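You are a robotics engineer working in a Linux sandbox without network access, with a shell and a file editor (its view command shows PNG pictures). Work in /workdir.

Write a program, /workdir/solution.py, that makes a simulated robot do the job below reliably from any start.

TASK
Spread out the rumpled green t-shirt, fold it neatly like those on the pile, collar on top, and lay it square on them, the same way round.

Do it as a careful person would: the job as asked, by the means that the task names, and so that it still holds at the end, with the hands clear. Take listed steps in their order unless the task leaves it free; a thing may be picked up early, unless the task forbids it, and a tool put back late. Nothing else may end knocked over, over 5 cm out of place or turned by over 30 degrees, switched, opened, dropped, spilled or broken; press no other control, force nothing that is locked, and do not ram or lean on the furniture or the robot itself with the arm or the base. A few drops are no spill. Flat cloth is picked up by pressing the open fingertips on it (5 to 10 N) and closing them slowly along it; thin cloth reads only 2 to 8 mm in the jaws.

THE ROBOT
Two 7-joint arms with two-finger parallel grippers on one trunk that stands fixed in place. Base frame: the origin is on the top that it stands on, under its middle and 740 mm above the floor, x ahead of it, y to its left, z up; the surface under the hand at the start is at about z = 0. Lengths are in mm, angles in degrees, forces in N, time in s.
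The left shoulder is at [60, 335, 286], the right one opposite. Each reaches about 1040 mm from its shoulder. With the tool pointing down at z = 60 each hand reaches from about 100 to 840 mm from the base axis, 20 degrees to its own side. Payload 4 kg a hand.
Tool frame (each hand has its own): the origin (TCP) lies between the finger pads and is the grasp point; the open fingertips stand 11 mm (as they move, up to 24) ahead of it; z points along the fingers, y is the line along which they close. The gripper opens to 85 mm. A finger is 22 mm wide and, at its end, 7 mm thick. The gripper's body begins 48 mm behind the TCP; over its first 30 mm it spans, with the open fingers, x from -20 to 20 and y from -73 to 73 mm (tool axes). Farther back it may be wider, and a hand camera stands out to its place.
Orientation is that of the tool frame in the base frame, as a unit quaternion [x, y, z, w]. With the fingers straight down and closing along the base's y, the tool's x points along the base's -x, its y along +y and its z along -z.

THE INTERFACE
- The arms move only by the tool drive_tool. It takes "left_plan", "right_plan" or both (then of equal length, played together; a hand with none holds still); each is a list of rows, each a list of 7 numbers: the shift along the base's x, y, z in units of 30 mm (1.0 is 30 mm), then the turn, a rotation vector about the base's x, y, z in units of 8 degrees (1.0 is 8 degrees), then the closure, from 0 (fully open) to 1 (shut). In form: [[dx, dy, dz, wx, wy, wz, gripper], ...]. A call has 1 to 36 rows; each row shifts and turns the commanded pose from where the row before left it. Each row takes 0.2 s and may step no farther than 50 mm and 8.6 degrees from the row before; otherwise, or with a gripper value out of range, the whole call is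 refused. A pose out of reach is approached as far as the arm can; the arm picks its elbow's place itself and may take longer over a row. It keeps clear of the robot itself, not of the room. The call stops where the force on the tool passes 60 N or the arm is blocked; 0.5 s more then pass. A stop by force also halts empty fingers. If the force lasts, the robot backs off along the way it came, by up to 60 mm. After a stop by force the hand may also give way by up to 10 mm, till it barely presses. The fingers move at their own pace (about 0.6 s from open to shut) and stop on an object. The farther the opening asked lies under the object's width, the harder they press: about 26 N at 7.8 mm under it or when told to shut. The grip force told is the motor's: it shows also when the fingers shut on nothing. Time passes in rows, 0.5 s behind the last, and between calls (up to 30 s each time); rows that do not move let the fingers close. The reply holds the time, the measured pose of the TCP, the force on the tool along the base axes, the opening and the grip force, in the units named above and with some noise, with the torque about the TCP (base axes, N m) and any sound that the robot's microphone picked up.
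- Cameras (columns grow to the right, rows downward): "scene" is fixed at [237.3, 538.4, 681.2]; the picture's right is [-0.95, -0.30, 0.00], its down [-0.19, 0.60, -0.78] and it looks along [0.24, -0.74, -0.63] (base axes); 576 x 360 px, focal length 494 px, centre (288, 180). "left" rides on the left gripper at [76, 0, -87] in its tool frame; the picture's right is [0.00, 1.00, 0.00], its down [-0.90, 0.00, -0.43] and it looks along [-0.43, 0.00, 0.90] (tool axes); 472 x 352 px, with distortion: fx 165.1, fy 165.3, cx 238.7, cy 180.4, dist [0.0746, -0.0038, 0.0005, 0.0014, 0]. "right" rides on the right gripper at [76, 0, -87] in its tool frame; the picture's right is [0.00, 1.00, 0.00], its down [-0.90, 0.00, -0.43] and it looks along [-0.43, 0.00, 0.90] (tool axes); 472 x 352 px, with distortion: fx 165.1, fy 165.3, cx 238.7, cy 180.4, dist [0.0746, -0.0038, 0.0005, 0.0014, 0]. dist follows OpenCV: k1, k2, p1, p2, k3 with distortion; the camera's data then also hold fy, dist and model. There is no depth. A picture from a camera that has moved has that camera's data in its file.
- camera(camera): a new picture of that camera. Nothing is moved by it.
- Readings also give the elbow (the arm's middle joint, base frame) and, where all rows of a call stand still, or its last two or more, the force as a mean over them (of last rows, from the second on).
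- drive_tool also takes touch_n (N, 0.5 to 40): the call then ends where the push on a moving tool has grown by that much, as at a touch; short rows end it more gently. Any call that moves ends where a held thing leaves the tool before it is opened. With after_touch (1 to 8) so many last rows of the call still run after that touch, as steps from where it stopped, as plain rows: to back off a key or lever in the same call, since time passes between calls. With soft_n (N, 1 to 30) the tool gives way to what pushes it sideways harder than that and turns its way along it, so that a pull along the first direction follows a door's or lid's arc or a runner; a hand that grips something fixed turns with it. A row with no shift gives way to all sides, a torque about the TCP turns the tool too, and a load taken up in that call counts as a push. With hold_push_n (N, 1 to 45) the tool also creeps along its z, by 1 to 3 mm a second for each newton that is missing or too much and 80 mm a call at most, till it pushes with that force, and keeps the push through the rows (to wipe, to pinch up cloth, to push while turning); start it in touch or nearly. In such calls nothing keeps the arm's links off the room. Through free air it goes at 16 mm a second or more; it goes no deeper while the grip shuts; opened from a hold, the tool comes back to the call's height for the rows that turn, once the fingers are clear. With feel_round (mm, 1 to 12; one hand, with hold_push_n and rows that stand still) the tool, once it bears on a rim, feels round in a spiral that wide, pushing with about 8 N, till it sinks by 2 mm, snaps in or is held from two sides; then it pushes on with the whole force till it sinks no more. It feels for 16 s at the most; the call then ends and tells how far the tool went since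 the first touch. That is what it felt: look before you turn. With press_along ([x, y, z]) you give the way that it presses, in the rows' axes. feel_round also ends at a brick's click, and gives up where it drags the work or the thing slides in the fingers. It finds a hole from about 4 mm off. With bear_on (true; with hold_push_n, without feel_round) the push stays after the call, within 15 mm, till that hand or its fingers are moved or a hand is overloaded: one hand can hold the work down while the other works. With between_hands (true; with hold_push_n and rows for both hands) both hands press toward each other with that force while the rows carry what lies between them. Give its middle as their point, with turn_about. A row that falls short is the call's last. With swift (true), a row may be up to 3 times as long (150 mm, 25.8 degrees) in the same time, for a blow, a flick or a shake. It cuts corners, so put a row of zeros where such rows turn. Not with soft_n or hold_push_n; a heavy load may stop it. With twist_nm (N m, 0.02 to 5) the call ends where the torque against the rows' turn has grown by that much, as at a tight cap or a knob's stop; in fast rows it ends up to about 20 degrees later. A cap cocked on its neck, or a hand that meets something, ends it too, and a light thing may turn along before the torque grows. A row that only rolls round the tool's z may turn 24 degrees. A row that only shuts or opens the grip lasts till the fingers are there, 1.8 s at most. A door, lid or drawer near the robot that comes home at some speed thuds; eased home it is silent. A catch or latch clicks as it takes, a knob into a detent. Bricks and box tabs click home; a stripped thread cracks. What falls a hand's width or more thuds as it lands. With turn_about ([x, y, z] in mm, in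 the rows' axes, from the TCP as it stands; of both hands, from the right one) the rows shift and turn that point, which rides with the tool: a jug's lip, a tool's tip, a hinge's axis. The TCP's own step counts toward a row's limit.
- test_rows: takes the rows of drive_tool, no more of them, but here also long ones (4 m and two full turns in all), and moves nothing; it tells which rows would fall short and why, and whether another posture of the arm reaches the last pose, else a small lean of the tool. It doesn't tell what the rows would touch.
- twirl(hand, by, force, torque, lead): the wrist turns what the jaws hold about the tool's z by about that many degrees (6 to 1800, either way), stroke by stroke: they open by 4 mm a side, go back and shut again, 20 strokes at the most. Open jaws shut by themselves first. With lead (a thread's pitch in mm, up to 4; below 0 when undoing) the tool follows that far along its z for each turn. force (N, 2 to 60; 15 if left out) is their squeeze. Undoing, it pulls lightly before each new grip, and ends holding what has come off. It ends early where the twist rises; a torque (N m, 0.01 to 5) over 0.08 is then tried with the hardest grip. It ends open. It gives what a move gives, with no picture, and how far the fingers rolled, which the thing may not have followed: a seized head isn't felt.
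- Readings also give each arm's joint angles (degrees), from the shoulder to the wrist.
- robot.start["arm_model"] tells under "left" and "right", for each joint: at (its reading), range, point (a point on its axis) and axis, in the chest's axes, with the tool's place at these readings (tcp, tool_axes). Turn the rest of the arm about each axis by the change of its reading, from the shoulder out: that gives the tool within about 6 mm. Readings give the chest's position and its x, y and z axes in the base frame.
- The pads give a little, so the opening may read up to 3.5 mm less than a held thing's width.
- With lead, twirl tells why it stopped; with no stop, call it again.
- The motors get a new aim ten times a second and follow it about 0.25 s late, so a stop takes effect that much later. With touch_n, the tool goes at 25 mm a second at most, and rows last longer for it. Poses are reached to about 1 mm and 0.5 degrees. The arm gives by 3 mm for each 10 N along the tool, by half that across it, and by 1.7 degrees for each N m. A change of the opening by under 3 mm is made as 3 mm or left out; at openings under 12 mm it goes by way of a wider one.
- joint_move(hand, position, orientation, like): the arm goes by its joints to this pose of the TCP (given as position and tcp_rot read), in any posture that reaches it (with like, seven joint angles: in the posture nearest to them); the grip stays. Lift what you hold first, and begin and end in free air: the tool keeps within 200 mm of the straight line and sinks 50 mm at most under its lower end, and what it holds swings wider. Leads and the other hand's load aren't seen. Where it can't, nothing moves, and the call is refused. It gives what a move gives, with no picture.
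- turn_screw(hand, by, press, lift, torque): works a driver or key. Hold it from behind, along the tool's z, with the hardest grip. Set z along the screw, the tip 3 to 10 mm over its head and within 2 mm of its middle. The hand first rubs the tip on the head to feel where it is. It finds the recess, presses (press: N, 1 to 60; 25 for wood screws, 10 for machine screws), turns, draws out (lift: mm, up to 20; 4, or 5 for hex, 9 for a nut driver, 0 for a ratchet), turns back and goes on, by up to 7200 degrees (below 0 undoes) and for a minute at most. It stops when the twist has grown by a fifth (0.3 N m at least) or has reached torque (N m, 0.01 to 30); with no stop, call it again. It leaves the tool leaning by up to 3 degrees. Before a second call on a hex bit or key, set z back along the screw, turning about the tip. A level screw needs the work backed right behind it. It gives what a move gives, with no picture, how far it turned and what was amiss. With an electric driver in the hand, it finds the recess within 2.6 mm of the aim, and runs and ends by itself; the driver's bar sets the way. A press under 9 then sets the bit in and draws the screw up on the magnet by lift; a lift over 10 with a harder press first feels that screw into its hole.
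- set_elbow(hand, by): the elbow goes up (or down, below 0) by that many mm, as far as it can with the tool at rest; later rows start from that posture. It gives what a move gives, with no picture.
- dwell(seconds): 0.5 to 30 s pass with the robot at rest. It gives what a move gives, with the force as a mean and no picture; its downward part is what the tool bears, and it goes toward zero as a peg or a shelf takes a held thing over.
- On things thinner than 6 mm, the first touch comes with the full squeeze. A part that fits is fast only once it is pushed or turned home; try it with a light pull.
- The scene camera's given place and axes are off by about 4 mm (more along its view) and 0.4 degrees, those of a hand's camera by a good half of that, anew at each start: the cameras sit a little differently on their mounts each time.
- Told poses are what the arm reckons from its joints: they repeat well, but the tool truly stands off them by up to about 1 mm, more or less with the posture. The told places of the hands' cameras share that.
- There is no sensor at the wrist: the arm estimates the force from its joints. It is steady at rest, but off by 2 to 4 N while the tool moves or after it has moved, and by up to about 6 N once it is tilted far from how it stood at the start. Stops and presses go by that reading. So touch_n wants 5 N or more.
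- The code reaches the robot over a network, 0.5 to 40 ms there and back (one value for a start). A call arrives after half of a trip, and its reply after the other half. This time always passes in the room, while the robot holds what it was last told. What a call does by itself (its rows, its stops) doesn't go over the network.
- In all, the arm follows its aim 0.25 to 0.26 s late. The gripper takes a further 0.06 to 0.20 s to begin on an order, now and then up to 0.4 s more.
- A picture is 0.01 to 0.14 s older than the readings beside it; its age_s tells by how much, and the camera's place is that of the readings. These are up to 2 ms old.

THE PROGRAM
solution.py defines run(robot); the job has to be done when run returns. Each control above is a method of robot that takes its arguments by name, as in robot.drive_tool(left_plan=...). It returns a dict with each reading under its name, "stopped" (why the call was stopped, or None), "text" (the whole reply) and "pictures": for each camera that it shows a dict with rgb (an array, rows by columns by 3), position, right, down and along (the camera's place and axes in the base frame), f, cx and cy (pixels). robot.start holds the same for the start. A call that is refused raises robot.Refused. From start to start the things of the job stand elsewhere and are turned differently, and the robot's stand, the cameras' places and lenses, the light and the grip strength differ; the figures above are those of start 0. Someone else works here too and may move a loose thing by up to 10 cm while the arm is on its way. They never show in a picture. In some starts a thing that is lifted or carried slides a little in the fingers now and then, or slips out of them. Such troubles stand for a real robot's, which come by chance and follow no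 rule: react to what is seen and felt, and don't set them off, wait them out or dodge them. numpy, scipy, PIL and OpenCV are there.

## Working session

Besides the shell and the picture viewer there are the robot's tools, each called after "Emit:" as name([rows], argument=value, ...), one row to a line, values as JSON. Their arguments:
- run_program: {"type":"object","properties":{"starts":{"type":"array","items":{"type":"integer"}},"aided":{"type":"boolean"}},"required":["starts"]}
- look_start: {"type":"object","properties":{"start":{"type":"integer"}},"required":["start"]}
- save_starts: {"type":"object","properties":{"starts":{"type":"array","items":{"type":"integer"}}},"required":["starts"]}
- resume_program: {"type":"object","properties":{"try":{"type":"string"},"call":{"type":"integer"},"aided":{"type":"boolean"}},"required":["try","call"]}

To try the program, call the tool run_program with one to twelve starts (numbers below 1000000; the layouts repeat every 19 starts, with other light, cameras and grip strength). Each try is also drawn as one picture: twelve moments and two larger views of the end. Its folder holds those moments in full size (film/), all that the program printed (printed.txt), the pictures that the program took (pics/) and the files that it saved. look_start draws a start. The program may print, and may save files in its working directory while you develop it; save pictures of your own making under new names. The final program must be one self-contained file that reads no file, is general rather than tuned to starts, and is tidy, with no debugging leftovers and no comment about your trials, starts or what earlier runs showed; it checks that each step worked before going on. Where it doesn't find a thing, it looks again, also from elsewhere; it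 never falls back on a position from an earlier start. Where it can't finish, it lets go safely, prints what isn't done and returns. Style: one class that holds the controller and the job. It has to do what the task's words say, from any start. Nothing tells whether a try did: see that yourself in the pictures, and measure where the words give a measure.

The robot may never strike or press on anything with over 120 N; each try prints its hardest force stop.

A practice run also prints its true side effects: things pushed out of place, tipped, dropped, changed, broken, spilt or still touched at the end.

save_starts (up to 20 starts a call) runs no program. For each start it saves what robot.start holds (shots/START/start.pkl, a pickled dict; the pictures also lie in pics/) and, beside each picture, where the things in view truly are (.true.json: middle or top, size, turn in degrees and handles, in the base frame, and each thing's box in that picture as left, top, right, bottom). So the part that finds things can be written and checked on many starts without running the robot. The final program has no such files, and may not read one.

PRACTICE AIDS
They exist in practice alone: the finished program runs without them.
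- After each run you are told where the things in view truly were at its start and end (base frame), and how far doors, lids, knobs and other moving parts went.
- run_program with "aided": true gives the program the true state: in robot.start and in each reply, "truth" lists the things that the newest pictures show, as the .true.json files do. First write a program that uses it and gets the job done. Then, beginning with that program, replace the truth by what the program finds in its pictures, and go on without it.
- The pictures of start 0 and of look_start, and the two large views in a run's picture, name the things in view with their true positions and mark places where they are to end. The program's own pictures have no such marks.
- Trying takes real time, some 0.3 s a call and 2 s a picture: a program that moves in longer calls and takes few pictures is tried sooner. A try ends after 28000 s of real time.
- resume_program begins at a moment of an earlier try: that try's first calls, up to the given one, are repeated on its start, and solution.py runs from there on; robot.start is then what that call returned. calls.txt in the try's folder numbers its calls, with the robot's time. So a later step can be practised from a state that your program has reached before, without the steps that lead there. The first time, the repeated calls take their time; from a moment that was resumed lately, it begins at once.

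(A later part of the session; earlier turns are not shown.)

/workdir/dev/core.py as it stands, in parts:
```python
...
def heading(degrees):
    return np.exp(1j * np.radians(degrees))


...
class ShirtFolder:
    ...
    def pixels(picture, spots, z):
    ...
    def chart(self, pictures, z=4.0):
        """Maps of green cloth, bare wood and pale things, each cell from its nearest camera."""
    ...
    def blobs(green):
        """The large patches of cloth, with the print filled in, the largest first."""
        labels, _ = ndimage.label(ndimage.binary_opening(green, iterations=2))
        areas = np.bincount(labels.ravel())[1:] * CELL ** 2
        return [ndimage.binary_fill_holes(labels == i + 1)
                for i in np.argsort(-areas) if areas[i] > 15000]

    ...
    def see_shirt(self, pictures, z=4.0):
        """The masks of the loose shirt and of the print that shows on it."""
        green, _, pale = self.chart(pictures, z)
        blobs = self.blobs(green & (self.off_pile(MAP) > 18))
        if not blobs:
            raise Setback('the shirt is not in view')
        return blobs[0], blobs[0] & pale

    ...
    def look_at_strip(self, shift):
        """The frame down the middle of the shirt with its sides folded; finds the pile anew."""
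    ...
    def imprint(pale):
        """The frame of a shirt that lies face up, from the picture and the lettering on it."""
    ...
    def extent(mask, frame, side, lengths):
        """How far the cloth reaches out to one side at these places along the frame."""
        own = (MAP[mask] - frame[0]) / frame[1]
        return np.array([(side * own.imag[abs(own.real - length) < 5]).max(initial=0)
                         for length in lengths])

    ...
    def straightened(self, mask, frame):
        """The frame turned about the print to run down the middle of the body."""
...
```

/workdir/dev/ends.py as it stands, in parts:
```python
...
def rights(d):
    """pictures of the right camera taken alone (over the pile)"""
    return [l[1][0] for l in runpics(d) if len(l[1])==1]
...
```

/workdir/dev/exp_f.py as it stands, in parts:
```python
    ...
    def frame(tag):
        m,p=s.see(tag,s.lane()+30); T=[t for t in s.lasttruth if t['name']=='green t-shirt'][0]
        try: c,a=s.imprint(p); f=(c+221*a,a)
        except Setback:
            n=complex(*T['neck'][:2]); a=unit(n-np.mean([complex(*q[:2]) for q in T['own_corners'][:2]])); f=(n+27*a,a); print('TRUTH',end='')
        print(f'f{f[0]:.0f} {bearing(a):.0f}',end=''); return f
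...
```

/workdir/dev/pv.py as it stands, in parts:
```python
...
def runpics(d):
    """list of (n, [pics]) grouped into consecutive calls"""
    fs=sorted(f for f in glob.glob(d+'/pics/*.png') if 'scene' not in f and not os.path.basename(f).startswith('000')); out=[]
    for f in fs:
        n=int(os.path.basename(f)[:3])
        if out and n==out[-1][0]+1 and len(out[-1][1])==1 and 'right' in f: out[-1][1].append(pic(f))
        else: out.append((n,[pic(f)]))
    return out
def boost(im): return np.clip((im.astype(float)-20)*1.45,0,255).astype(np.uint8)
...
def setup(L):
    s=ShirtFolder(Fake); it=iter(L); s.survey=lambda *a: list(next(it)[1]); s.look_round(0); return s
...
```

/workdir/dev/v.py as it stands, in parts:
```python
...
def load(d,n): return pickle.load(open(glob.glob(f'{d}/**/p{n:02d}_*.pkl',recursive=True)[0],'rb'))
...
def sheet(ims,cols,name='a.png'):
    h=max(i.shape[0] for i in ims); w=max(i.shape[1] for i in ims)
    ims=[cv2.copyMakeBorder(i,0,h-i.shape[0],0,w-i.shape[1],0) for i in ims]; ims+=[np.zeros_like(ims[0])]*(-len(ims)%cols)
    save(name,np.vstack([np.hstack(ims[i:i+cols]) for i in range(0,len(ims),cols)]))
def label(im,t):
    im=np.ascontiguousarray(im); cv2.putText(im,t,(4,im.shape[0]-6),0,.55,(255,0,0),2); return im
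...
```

View /tmp/e0.png

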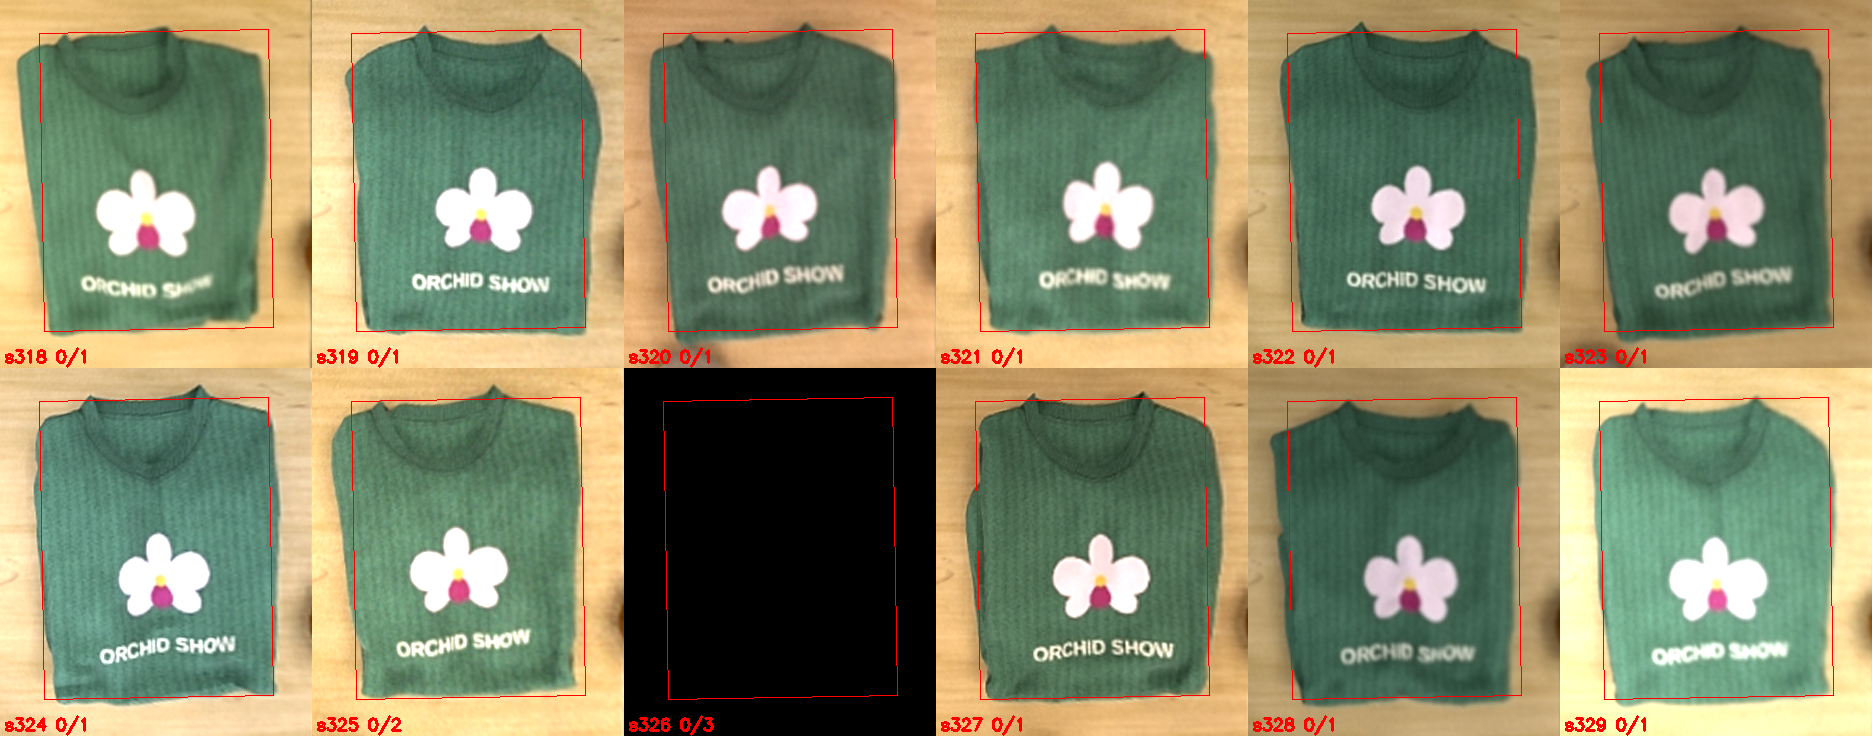

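View /tmp/e1.png

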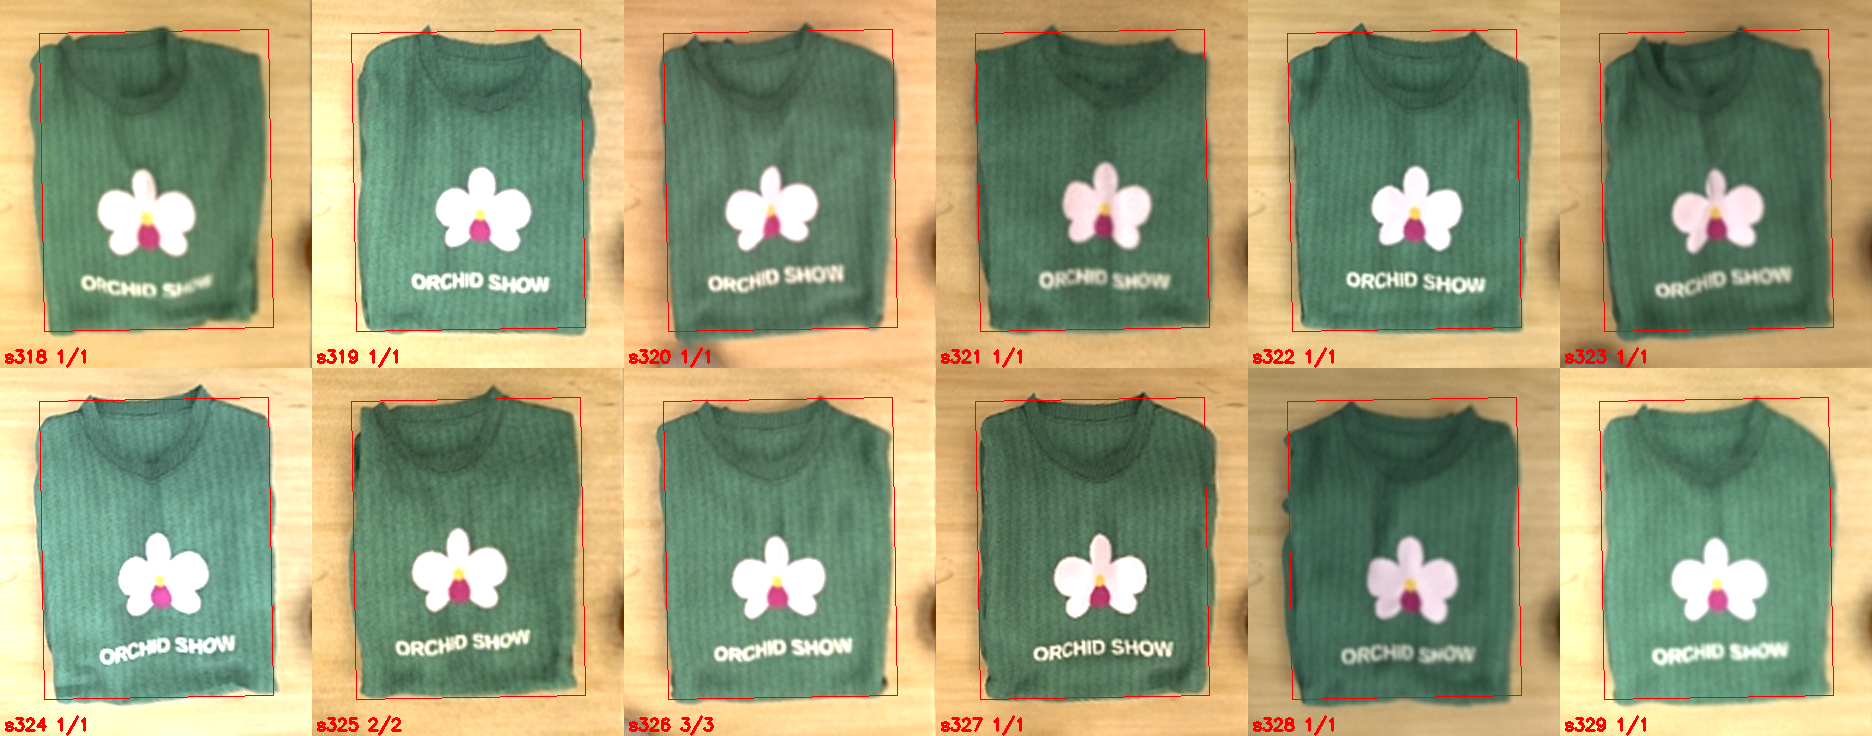

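```bash
cd /workdir/dev; cat ends.py; cat exp_w.py; cat xv.py; cat dbg.py
```

```text
from pv import *
import sys
def rights(d):
    """pictures of the right camera taken alone (over the pile)"""
    return [l[1][0] for l in runpics(d) if len(l[1])==1]
P={0:(345,-491),3:(345,-541),16:(345,-441),5:(395,-541),18:(395,-541),4:(395,-391),9:(395,-391),11:(395,-391)}
def view(p,st,r=1.25,z=46,end=None):
    x,y=P.get(st%19,(395,-491)); B=(x-235,x+225,y-195,y+195); im=boost(mosaic([p],B,z=z,res=r))
    c,t=end or (complex(x,y),1)
    cv2.polylines(im,[np.array([px(c+heading(t)*q,B,r) for q in (186+143j,186-143j,-186-143j,-186+143j)])],True,(255,0,0),1); return im
if __name__=='__main__':
    ims=[]; which=[int(a) for a in sys.argv[2].split(',')]; sel=[int(a) for a in sys.argv[3:]]
    for d in sorted(glob.glob(f'/workdir/runs/{sys.argv[1]}_start*')):
        st=int(d.split('start')[1]); R=rights(d)
        if sel and st not in sel: continue
        for i in which:
            if R and -len(R)<=i<len(R): ims.append(label(view(R[i],st),f's{st} {i%len(R)}/{len(R)-1}'))
    sheet(ims,min(6,len(ims)))
import sys; sys.path.insert(0,'/workdir/dev')
from xv import *
def run(robot):
    v=claim('w'); s=X(robot); print('v',v,end=' ')
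    s.flick,s.aside=[(50,0),(50,30),(0,45)][v%3]
    if v%2: s.stops=((10, 60, 0, 0.2), (128, 172, 0, 1),(112,136,3,1), (35, 66, 15, 1), (-18, 38, 25, 1))
    if v>=6: s.yoke=40
    guard(s,lambda: print(' end',s.job()))
import sys; sys.path.insert(0,'/workdir/dev')
from dbg import *
import core
core.print=lambda *a,**k: print(' '+''.join(w[0] for w in ' '.join(map(str,a)).replace('Left side ','').replace('right side ','').replace('sleeve in','s').split()) if str(a[0]).startswith('Left') else ' '.join(map(str,a)),end='')
class X(Dev):
    def squeeze(s,grips,push):
        ShirtFolder.squeeze(s,grips,push); print(' p',*[s.reading[h+'_width'] for h in grips],end='')
    def own(s,f):
        T=[t for t in (s.lasttruth or []) if t['name']=='green t-shirt']
        if T:
            t=T[0]; a=np.array(t['own_corners']); o=(a[:,0]+1j*a[:,1]-f[0])/f[1]
            print(f" z{t['top_z']:.0f} h{o[0].imag:.0f},{o[1].imag:.0f} s{o[3].imag:.0f},{o[2].imag:.0f}",end='')
    def fold_under(s,mask,frame,side):
        if s.folded: s.own(frame)
        super().fold_under(mask,frame,side)
    def way_to_pile(s,frame):
        s.own(frame); return super().way_to_pile(frame)
    def look_at_pile(s,shift):
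        r=super().look_at_pile(shift); print(' |',end=''); s.own(s.pile); return r
    def spread(s,mask):
        if s.reading['t']>30: raise Quit('untidy')
        super().spread(mask)
    def swing_out(s,mask,frame,side):
        print(f' e{s.extent(mask,frame,side,SLEEVE).max():.0f}',end=''); super().swing_out(mask,frame,side)
    def look_at_shirt(s,shift):
        r=super().look_at_shirt(shift)
        T=[t for t in (s.lasttruth or []) if t['name']=='green t-shirt']
        if T and not s.folded and s.reading['t']>30: print(f" o{T[0]['lies_open']}",end='')
        return r
import sys; sys.path.insert(0,'/workdir/dev')
from core import *
from mo import claim
import time
class Quit(Exception): pass
class Dev(ShirtFolder):
    lasttruth=None
    def tr(s,tag,full=False):
        T=[t for t in (s.lasttruth or []) if t['name']=='green t-shirt']
        if T:
            t=T[0]; print(f"{tag} t{s.reading['t']:.0f} o{t.get('lies_open')} z{t.get('top_z'):.0f}|", (np.array(t['own_corners'])[:,:2]-pairs(s.pile[0])).astype(int).tolist() if full else '',end='')
    def photograph(s,hands=HANDS):
        out=[]; hands0=list(hands)[0]
        for h in hands:
            r=s.robot.camera(camera=h); s.lasttruth=r.get('truth') if h==hands0 or any(t['name']=='green t-shirt' for t in r.get('truth') or []) else s.lasttruth; out.append(r['pictures'][h])
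        return out
    def squeeze(s,grips,push):
        super().squeeze(grips,push); print(' p',*[s.reading[h+'_width'] for h in grips],'z',*[s.reading[h+'_position'][2] for h in grips],end='')
    def follow(s,tracks):
        n=super().follow(tracks)
        for l in s.reading['text'].split('\n'):
            if 'short by' in l: print(' ['+l[0]+re.sub(r'.*row \d+: |at its end.*short by|degrees|the arm would meet the| mm and','',l)[:34],end='')
        if s.reading['stopped']: print(' [left]',end='')
        return n
def guard(s,f):
    import traceback,warnings; warnings.simplefilter('ignore')
    try: f()
    except Setback as e: print('SETBACK',str(e)[:90],s.reading['t'],[s.reading[h+'_width'] for h in HANDS]); s.photograph()
    except Quit as e: print(' QUIT',e)
    except Exception as e: print('ERR',repr(e)[:100],traceback.extract_tb(e.__traceback__)[-1].name)
def resumed(robot,d,cls=Dev):
    from pv import runpics,setup
    o=setup(runpics('/workdir/runs/'+d)); s=cls(robot); s.wall,s.pile,s.pile_size=o.wall,o.pile,o.pile_size
    s.focus=s.lane()[0].imag+10; return s
```

```bash
cd /workdir/dev; cat pv.py; cat sl.py; cat num.py; for d in ../runs/056_start*; do echo -n "${d##*start}: "; head -c 420 $d/printed.txt | tr '\n' ' '; echo; done
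```

```text
import sys; sys.path.insert(0,'/workdir/dev')
from core import *
import glob, pickle, json, time, os
from v import sheet, label, ortho, mosaic, grid
class Fake:
    start=pickle.load(open('/workdir/shots/0/start.pkl','rb'))
def pic(f):
    j=json.load(open(f[:-4]+'.json')); p={k:(np.array(v) if isinstance(v,list) else v) for k,v in j.items()}
    p['rgb']=cv2.imread(f)[...,::-1].copy(); return p
def px(z,B,res): return (int(round((B[3]-z.imag)/res)),int(round((B[1]-z.real)/res)))
def dots(im,pts,B,res,col,r=1):
    for z in np.atleast_1d(pts): cv2.circle(im,px(z,B,res),r,col,-1)
def runpics(d):
    """list of (n, [pics]) grouped into consecutive calls"""
    fs=sorted(f for f in glob.glob(d+'/pics/*.png') if 'scene' not in f and not os.path.basename(f).startswith('000')); out=[]
    for f in fs:
        n=int(os.path.basename(f)[:3])
        if out and n==out[-1][0]+1 and len(out[-1][1])==1 and 'right' in f: out[-1][1].append(pic(f))
        else: out.append((n,[pic(f)]))
    return out
def boost(im): return np.clip((im.astype(float)-20)*1.45,0,255).astype(np.uint8)
def show(run,sel,starts=None,B=(-20,780,-400,500),res=2.8,cols=6,z=5,draw=None):
    ims=[]
    for d in sorted(glob.glob(f'/workdir/runs/{run}_start*'),key=lambda d:int(d.split('start')[1])):
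        st=int(d.split('start')[1])
        if starts and st not in starts: continue
        L=runpics(d)
        for i in sel:
            if -len(L)<=i<len(L):
                im=grid(boost(mosaic(L[i][1],B,z=z,res=res)),*B,res,200)
                if draw: draw(im,d,L,i,B,res)
                ims.append(label(im,f's{st} #{i}'))
    sheet(ims,cols)
def setup(L):
    s=ShirtFolder(Fake); it=iter(L); s.survey=lambda *a: list(next(it)[1]); s.look_round(0); return s
def tru(st):
    return [t for t in json.load(open(f'/workdir/shots/{st%19}/pics/000_scene.true.json'))['things'] if 'neck' in t][0]
from pv import *
def crop(pics,f,side=1,r=2.6,A=(-380,20),Lt=(60,400)):
    G=f[0]+f[1]*(np.arange(A[1],A[0],-r)[:,None]+1j*side*np.arange(Lt[1],Lt[0],-r))
    p=pics[0 if side>0 else 1]; return boost(cv2.remap(p['rgb'],*ShirtFolder.pixels(p,G,8),cv2.INTER_LINEAR))
def after_lay(d,k=0):
    L=[l for l in runpics(d) if len(l[1])==2]; s=setup(L)
    i=(3 if int(d.split('/')[-1][:3])>=49 else 2)+k
    m,pale=s.see_shirt(L[i][1]); f=s.straightened(m,s.imprint(pale)); return s,L[i][1],m,f
if __name__=='__main__':
    out=[]
    for r in sys.argv[2:]:
        for d in glob.glob(f'/workdir/runs/{r}_start*'):
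            st=int(d.split('start')[1])
            try: s,p,m,f=after_lay(d,int(sys.argv[1]))
            except Exception as e: continue
            e=s.extent(m,f,1,np.arange(-300,-100,10)).max()
            out.append((st%19,st,label(crop(p,f),f'L{st%19} {st} {e:.0f}')))
    sheet([o[2] for o in sorted(out,key=lambda o:o[:2])],12)
from ends import *
for d in sorted(glob.glob(f'/workdir/runs/{sys.argv[1]}_start*')):
    st=int(d.split('start')[1]); L=runpics(d); s=setup(L)
    if not rights(d): continue
    s.find_pile([l for l in L if len(l[1])==2][-1][1])
    c=complex(*P.get(st%19,(395,-491)))
    print(st,f'err{s.pile[0]-c:.0f} {bearing(s.pile[1]):.1f} {s.pile_size:.0f}',end=' ')
    for k,p in enumerate(rights(d)):
        g,_,pale=s.chart([p],44.); m=s.blobs(g)[0]; le=np.arange(-160,165,10)
        o=(MAP[m]-c)/heading(1)
        if k==0: print('far/near %.0f %.0f'%(o.real.max()-186,-186-np.percentile(o.real,.7)),end=' ')
        print('|',*[f'{(s.extent(m,(c,heading(1)),sd,le)).max():.0f}@{le[s.extent(m,(c,heading(1)),sd,le).argmax()]}' for sd in (1,-1)],end=' ')
    print()
318: v 3  uu p 3.7 7.5 o0.85 ss e254 p 4.1 o0.89 os e304 p 6.1 o0.89 oo p 5.4 2.4 fo z28 h34,-235 s90,-338 p 2.0 3.1 ff z38 h24,-44 s107,-85 p 8.5 3.7 | z85 h54,-66 s37,-11 | z85 h49,-66 s37,-11 end [] 
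319: v 4  uu p 5.6 8.0 o0.9 so e293 p 5.6 o0.93 oo p 6.6 5.2 fo z35 h39,-222 s91,-346 p 3.1 5.2 ff z30 h66,-35 s107,-82 p 4.9 7.3 | z83 h69,-54 s23,-41 | z87 h68,-52 s23,-40 end [] 
320: v 0  uu p 5.1 5.1 o0.86 oo p 3.2 4.9 fo z41 h76,-209 s80,-321 p 4.1 4.9 ff z49 h95,-33 s92,-59 p 6.8 7.6 | z80 h85,-83 s32,-29 | z81 h76,-83 s32,-29 end [] 
321: v 7  uu p 3.5 3.2 o0.88 so e288 p 2.9 o0.87 so p 5.1 4.5 fo z38 h75,-213 s80,-357 p 5.1 4.8 ff z39 h95,-52 s89,-130 p 7.2 6.4 | z82 h96,-86 s57,-87 | z82 h96,-83 s57,-83 end [] 
322: v 8  uu p 7.0 3.2 o0.89 so e305 p 3.2 o0.94 oo p 6.1 6.7 fo z29 h43,-213 s66,-347 p 3.2 3.2 ff z26 h46,-67 s79,-82 p 5.1 6.4 | z81 h73,-71 s53,-36 | z85 h72,-66 s53,-35 end [] 
323: v 6  uu p 3.2 4.0 o0.84 so e267 p 5.6 o0.92 oo p 3.2 6.4 fo z35 h92,-228 s75,-342 p 2.9 3.5 ff z34 h103,-45 s88,-86 p 6.1 8.8 | z78 h98,-42 s46,-36 | z83 h83,-42 s45,-36 end [] 
324: v 1  uu p 4.5 5.1 o0.88 oo p 4.8 5.1 fo z32 h65,-235 s116,-345 p 4.5 6.1 ff z30 h63,-34 s130,-95 p 5.1 6.1 | z78 h85,-57 s71,-44 | z78 h85,-56 s71,-43 end [] 
325: v 11  uu p 6.1 6.8 o0.88 so e302 p 4.1 o0.92 oo p 3.1 6.1 fo z43 h37,-223 s81,-338 p 6.1 3.1 ff z28 h56,-19 s97,-83 p 8.5 6.5 | z76 h80,-69 s27,-29 | z85 h75,-69 s27,-30 | z85 h74,-69 s27,-30 end [] 
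326: v 2  uu p 3.0 4.4 o0.85 so e287 p 3.3 o0.9 oo p 3.7 3.3 fo z45 h49,-236 s36,-341 p 3.7 3.3 ff z43 h71,-54 s50,-89 p 4.4 6.7 | z76 h83,-60 s46,-11 | z82 h78,-57 s45,-11 end [] 
327: v 9  uu p 7.0 7.8 [rjoint 6  31.0 8.0 ) [rjoint 6  22.0 5.0 ) [rjoint 6  8.0 3.0 ) o0.88 so e260 p 6.7 o0.91 so p 8.1 6.3 fo z26 h44,-219 s77,-345 p 7.0 6.7 ff z21 h53,-22 s93,-73 p 5.9 6.3 | z78 h92,-65 s40,-57 | z87 h91,-62 s40,-54 end [] 
328: v 10  uu p 3.5 6.6 o0.89 so e282 p 3.5 o0.86 so p 4.5 4.9 fo z43 h65,-237 s94,-353 p 5.6 2.8 ff z42 h70,-38 s109,-123 p 8.0 6.6 | z81 h84,-64 s98,-47 | z86 h78,-64 s91,-47 end [] 
329: v 5  uu p 6.5 6.5 o0.9 oo p 6.1 6.5 fo z23 h34,-199 s92,-311 p 3.2 6.5 ff z29 h51,-30 s109,-54 p 8.3 6.5 | z78 h97,-65 s61,-28 | z83 h92,-65 s61,-28 end [] 
```

```bash
cd /workdir/dev; cat > fr.py <<'EOF'
from pv import *
def looks(d):
    L=[l for l in runpics(d) if len(l[1])==2]; s=setup(L); return s,L[3:]
def body(pics,f,r=2.2,A=(-730,50),W=400,z=6):
    G=f[0]+f[1]*(np.arange(A[1],A[0],-r)[:,None]+1j*np.arange(W,-W,-r))
    out=np.zeros(G.shape+(3,),np.uint8); best=np.full(G.shape,np.inf)
    for p in pics:
        im=cv2.remap(p['rgb'],*ShirtFolder.pixels(p,G,z),cv2.INTER_LINEAR); dd=abs(G-complex(*p['position'][:2])); b=dd<best; out[b]=im[b]; best[b]=dd[b]
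    return boost(out),(lambda o:(int((W-o.imag)/r),int((A[1]-o.real)/r)))
if __name__=='__main__':
    ims=[]
    for st in sys.argv[3:]:
        d=f'/workdir/runs/{sys.argv[1]}_start{st}'; s,L=looks(d)
        for k in [int(a) for a in sys.argv[2].split(',')]:
            m,pale=s.see_shirt(L[k][1]); f0=s.imprint(pale); f=s.straightened(m,f0)
            im,P=body(L[k][1],f)
            for y in (0,131,-131): cv2.line(im,P(50+1j*y),P(-730+1j*y),(255,0,0),1)
            cv2.line(im,P((f0[0]-f[0])/f[1]),P((f0[0]-600*f0[1]-f[0])/f[1]),(0,0,255),1)
            ims.append(label(im,f's{st} {k}'))
    sheet(ims,min(5,len(ims)))
EOF
python fr.py 056 -4 318 320 323 325 329 319 322 324 326 327
```

```text
(no output)
```

View /workdir/dev/a.png

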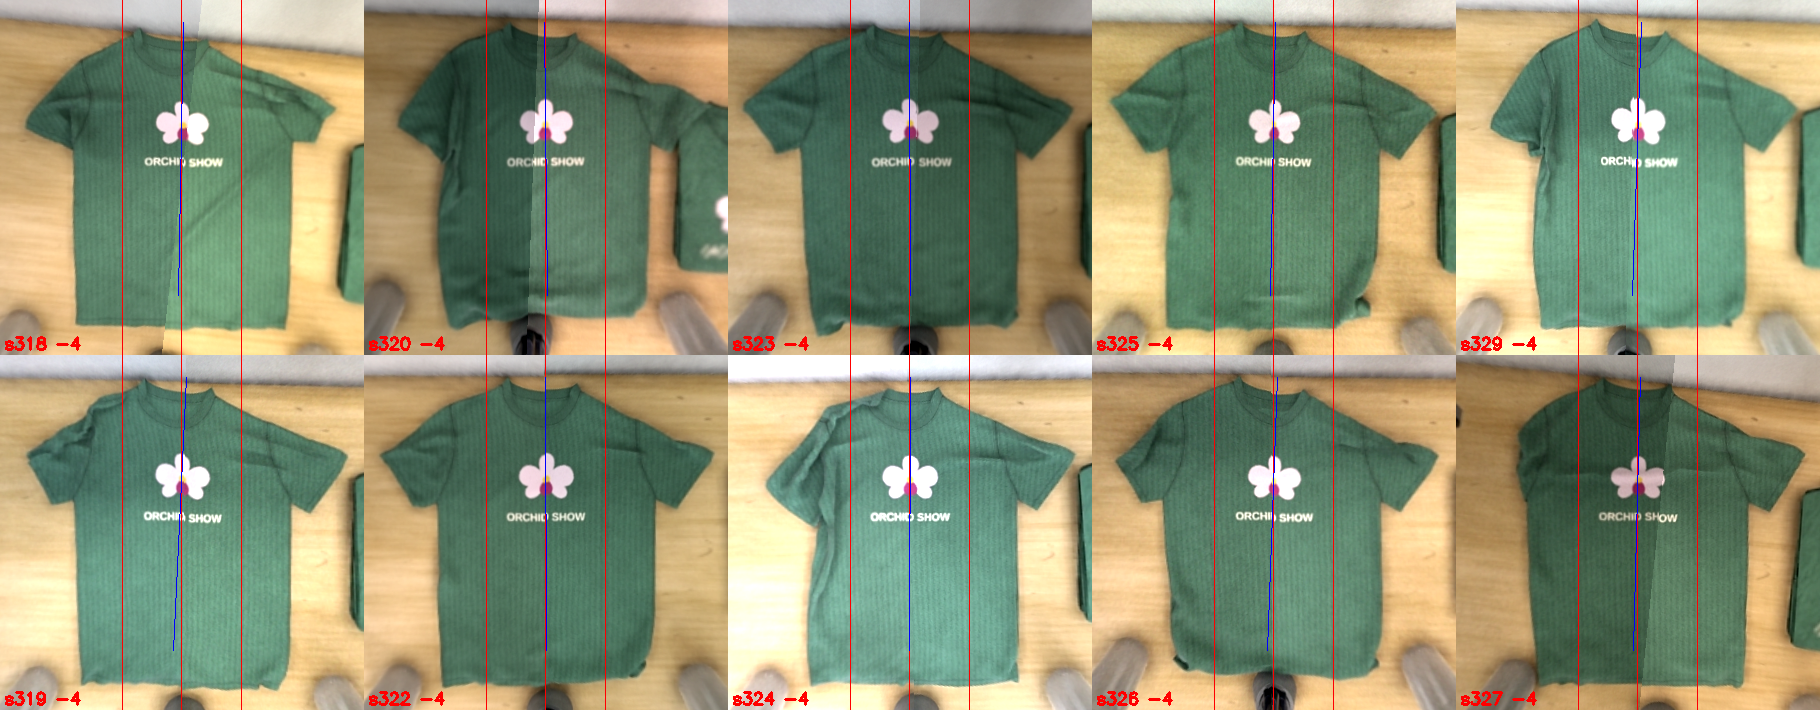

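```bash
cd /workdir/dev; cat > fr2.py <<'EOF'
from fr import *
ims=[]
for d in sorted(glob.glob(f'/workdir/runs/{sys.argv[1]}_start*')):
    st=int(d.split('start')[1]); s,L=looks(d)
    try:
        s.look_from=lambda *a: L[-1][1]; f=s.look_at_strip(0)
    except Exception as e: print(st,e); continue
    im,P=body(L[-1][1],f,r=1.9,W=190,A=(-720,30),z=10)
    for y in (0,131,-131): cv2.line(im,P(50+1j*y),P(-730+1j*y),(255,0,0),1)
    ims.append(label(im,f's{st}'))
sheet(ims,6 if len(ims)>8 else len(ims))
EOF
python fr2.py 056
```

```text
(no output)
```

View /workdir/dev/a.png

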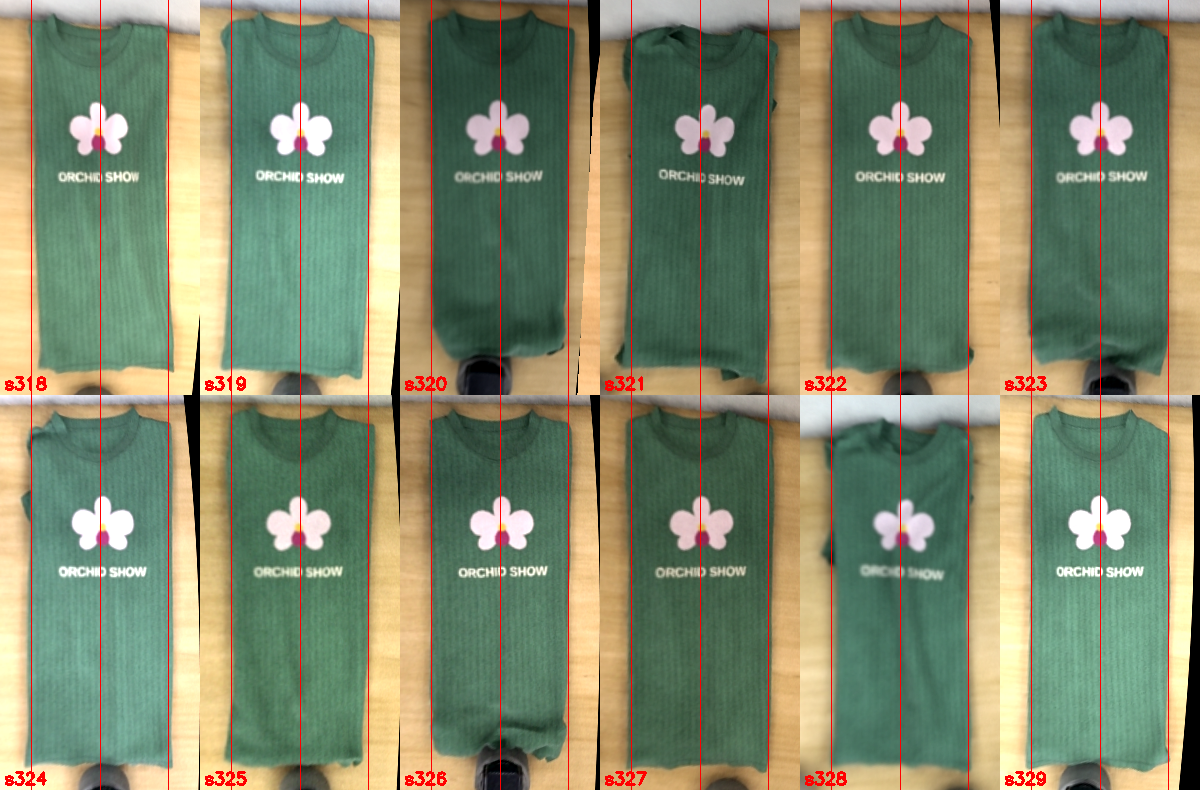

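```bash
cd /workdir; ls runs/056_start320 runs/056_start320/pics | head -70; python - <<'EOF'
import json
print(json.dumps(json.load(open('/workdir/shots/0/pics/000_scene.true.json')))[:2500])
EOF
```

```text
runs/056_start320:
calls.txt
film
film.png
pics
printed.txt
solution.py

runs/056_start320/pics:
000_left.json
000_left.png
000_right.json
000_right.png
000_scene.json
000_scene.png
002_left.json
002_left.png
003_right.json
003_right.png
006_left.json
006_left.png
007_right.json
007_right.png
009_left.json
009_left.png
010_right.json
010_right.png
037_left.json
037_left.png
038_right.json
038_right.png
050_left.json
050_left.png
051_right.json
051_right.png
063_left.json
063_left.png
064_right.json
064_right.png
067_left.json
067_left.png
068_right.json
068_right.png
086_right.json
086_right.png
092_right.json
092_right.png
{"time_s": 0.0, "things": [{"name": "green t-shirt", "centre": [368.0, 57.0, 9.0], "corners": [[376.0, 293.0, 30.0], [155.0, -22.0, 12.0], [314.0, -234.0, 2.0], [612.0, 88.0, 8.0]], "top_z": 62.0, "own_corners": [[257.0, -39.0, 10.0], [419.0, -54.0, 38.0], [339.0, -225.0, 1.0], [268.0, 67.0, 7.0]], "lies_open": 0.39, "neck": [598.0, 60.0, 2.0], "box": [160, 205, 439, 360]}, {"name": "folded green t-shirt", "centre": [345.0, -491.0, 29.0], "size": [286.0, 372.0, 20.0], "yaw": -89.0, "tilt": 0, "foot_top_z": [20.0, 39.0], "box": [297, 90, 454, 173]}, {"name": "folded green t-shirt", "centre": [363.0, -498.0, 9.0], "size": [286.0, 372.0, 20.0], "yaw": -91.0, "tilt": 0, "foot_top_z": [-4.0, 22.0], "box": [295, 107, 442, 180]}]}
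```

```bash
cd /workdir/dev; cat > nk.py <<'EOF'
from fr import *
from ends import rights,P
def neck(mask,frame):
    lats=np.arange(-150,151,3.)
    own=(MAP[mask]-frame[0])/frame[1]
    top=np.array([own.real[abs(own.imag-l)<2].max(initial=-999) for l in lats])
    best=[]
    for sh in np.arange(-45,46,1.5):
        on=(abs(lats-sh)<92)&(top>-900)
        e=top[on]-np.interp(abs(lats[on]-sh),OUTLINE[:5].imag,OUTLINE[:5].real)
        x=lats[on]-sh; e=e-np.polyval(np.polyfit(x,e,1),x)
        best.append((np.minimum(abs(e),10).mean(),sh))
    return min(best)
if __name__=='__main__':
  rows=[]
  for r in sys.argv[1:]:
    for d in sorted(glob.glob(f'/workdir/runs/{r}_start*')):
        st=int(d.split('start')[1]); R=rights(d)
        if not R: continue
        s,L=looks(d); out=[]
        for k in (-4,-3,-2):
            m,pale=s.see_shirt(L[k][1]); f=s.straightened(m,s.imprint(pale)); c,sh=neck(m,f); out+=[sh]
            if k==-4: c0=c
        s.look_from=lambda *a: L[-1][1]; f=s.look_at_strip(0); m,_=s.see_shirt(L[-1][1],10.); c,sh=neck(m,f); out+=[sh]
        pf=(complex(*P.get(st%19,(395,-491))),heading(1))
        for p in (R[0],R[-1]):
            try:
                m=s.blobs(s.chart([p],44.)[0])[0]; c,sh=neck(m,pf); le=np.arange(80,140,10)
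                mid=(s.extent(m,pf,1,le)-s.extent(m,pf,-1,le)).mean()/2; out+=[sh,sh-mid]
            except Exception: out+=[np.nan]*2
        print(r,st,f'fit{c0:.1f}',*[f'{v:4.0f}' for v in out]); rows.append(out)
  print(np.nanmean(rows,0).round(),np.nanstd(rows,0).round())
EOF
python nk.py 049 055 056 2>&1 | grep -v Warn
```

```text
049 294 fit2.2   14    9   20   22  -14  -28  -33  -28
049 295 fit2.3   12   10   18    9   -2    9    4    4
049 296 fit2.1   12   12   22   26   38   35   40   32
049 297 fit4.1  -20  -10    0  -26  -12  -15  -14  -18
049 298 fit1.7   18   15   18   18   15   16   16   12
049 299 fit2.4    0    3   12   10   14   10   10   13
049 300 fit1.6    2   -3    0    0   -6   -2    9    7
049 301 fit6.8   22   36   45   24   14   16    9   13
049 302 fit2.5    3    6   15   15    6    2    6   12
049 303 fit2.5   -3   16   15    3    6   -6   -6   -7
049 304 fit3.1   12    6   16    6    6    7    3    8
049 305 fit2.5    6    4   10   12   14    5   14    3
055 306 fit1.5   18   14   26   12   44   21   44   30
055 307 fit3.7    0    4    6   18   -2   -5   -2    4
055 308 fit4.7    3    8  -16  -10   36   21   40   37
055 310 fit1.9   12   10   20   12   16   21   16   17
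055 311 fit4.3    0    2    3   15   10   -8  -14  -12
055 312 fit2.2    8   14   12   16   20   -1   16    9
055 313 fit3.0    0   -2    3   10   18   16   15   21
055 314 fit2.3   12    8   21    9   -2   -0    2    5
055 315 fit3.1   18   16   15   21    4    7    8   15
055 317 fit2.3    6   10   14   10   34   28   38   38
056 318 fit3.0   24    2    3   21   -8  -24   -4  -14
056 319 fit2.3    9    6   10    6  -20  -14  -16   -7
056 320 fit2.4   10   14   15   16   38   30   34   34
056 321 fit3.9   -8   -8   -8  -26  -22  -20  -22  -24
056 322 fit2.3   14    3    9    9  -20  -14  -18  -10
056 323 fit2.4    9    0   12    8   28   17   27   25
056 324 fit6.9   20    3   18   10    9   10    9    7
056 325 fit1.9    4   18   12   18   34   20   38   36
056 326 fit1.9    6   14   21   15  nan  nan   16   11
056 327 fit2.4    6    6   21   12    4   13    8   16
056 328 fit3.9   -3   -8  -20  -34   -8  -16  -10  -10
056 329 fit3.3    9    8   14   16   22   18   20   22
[ 8.  7. 12.  9. 10.  5.  9.  9.] [ 9.  9. 12. 14. 18. 16. 19. 17.]
```

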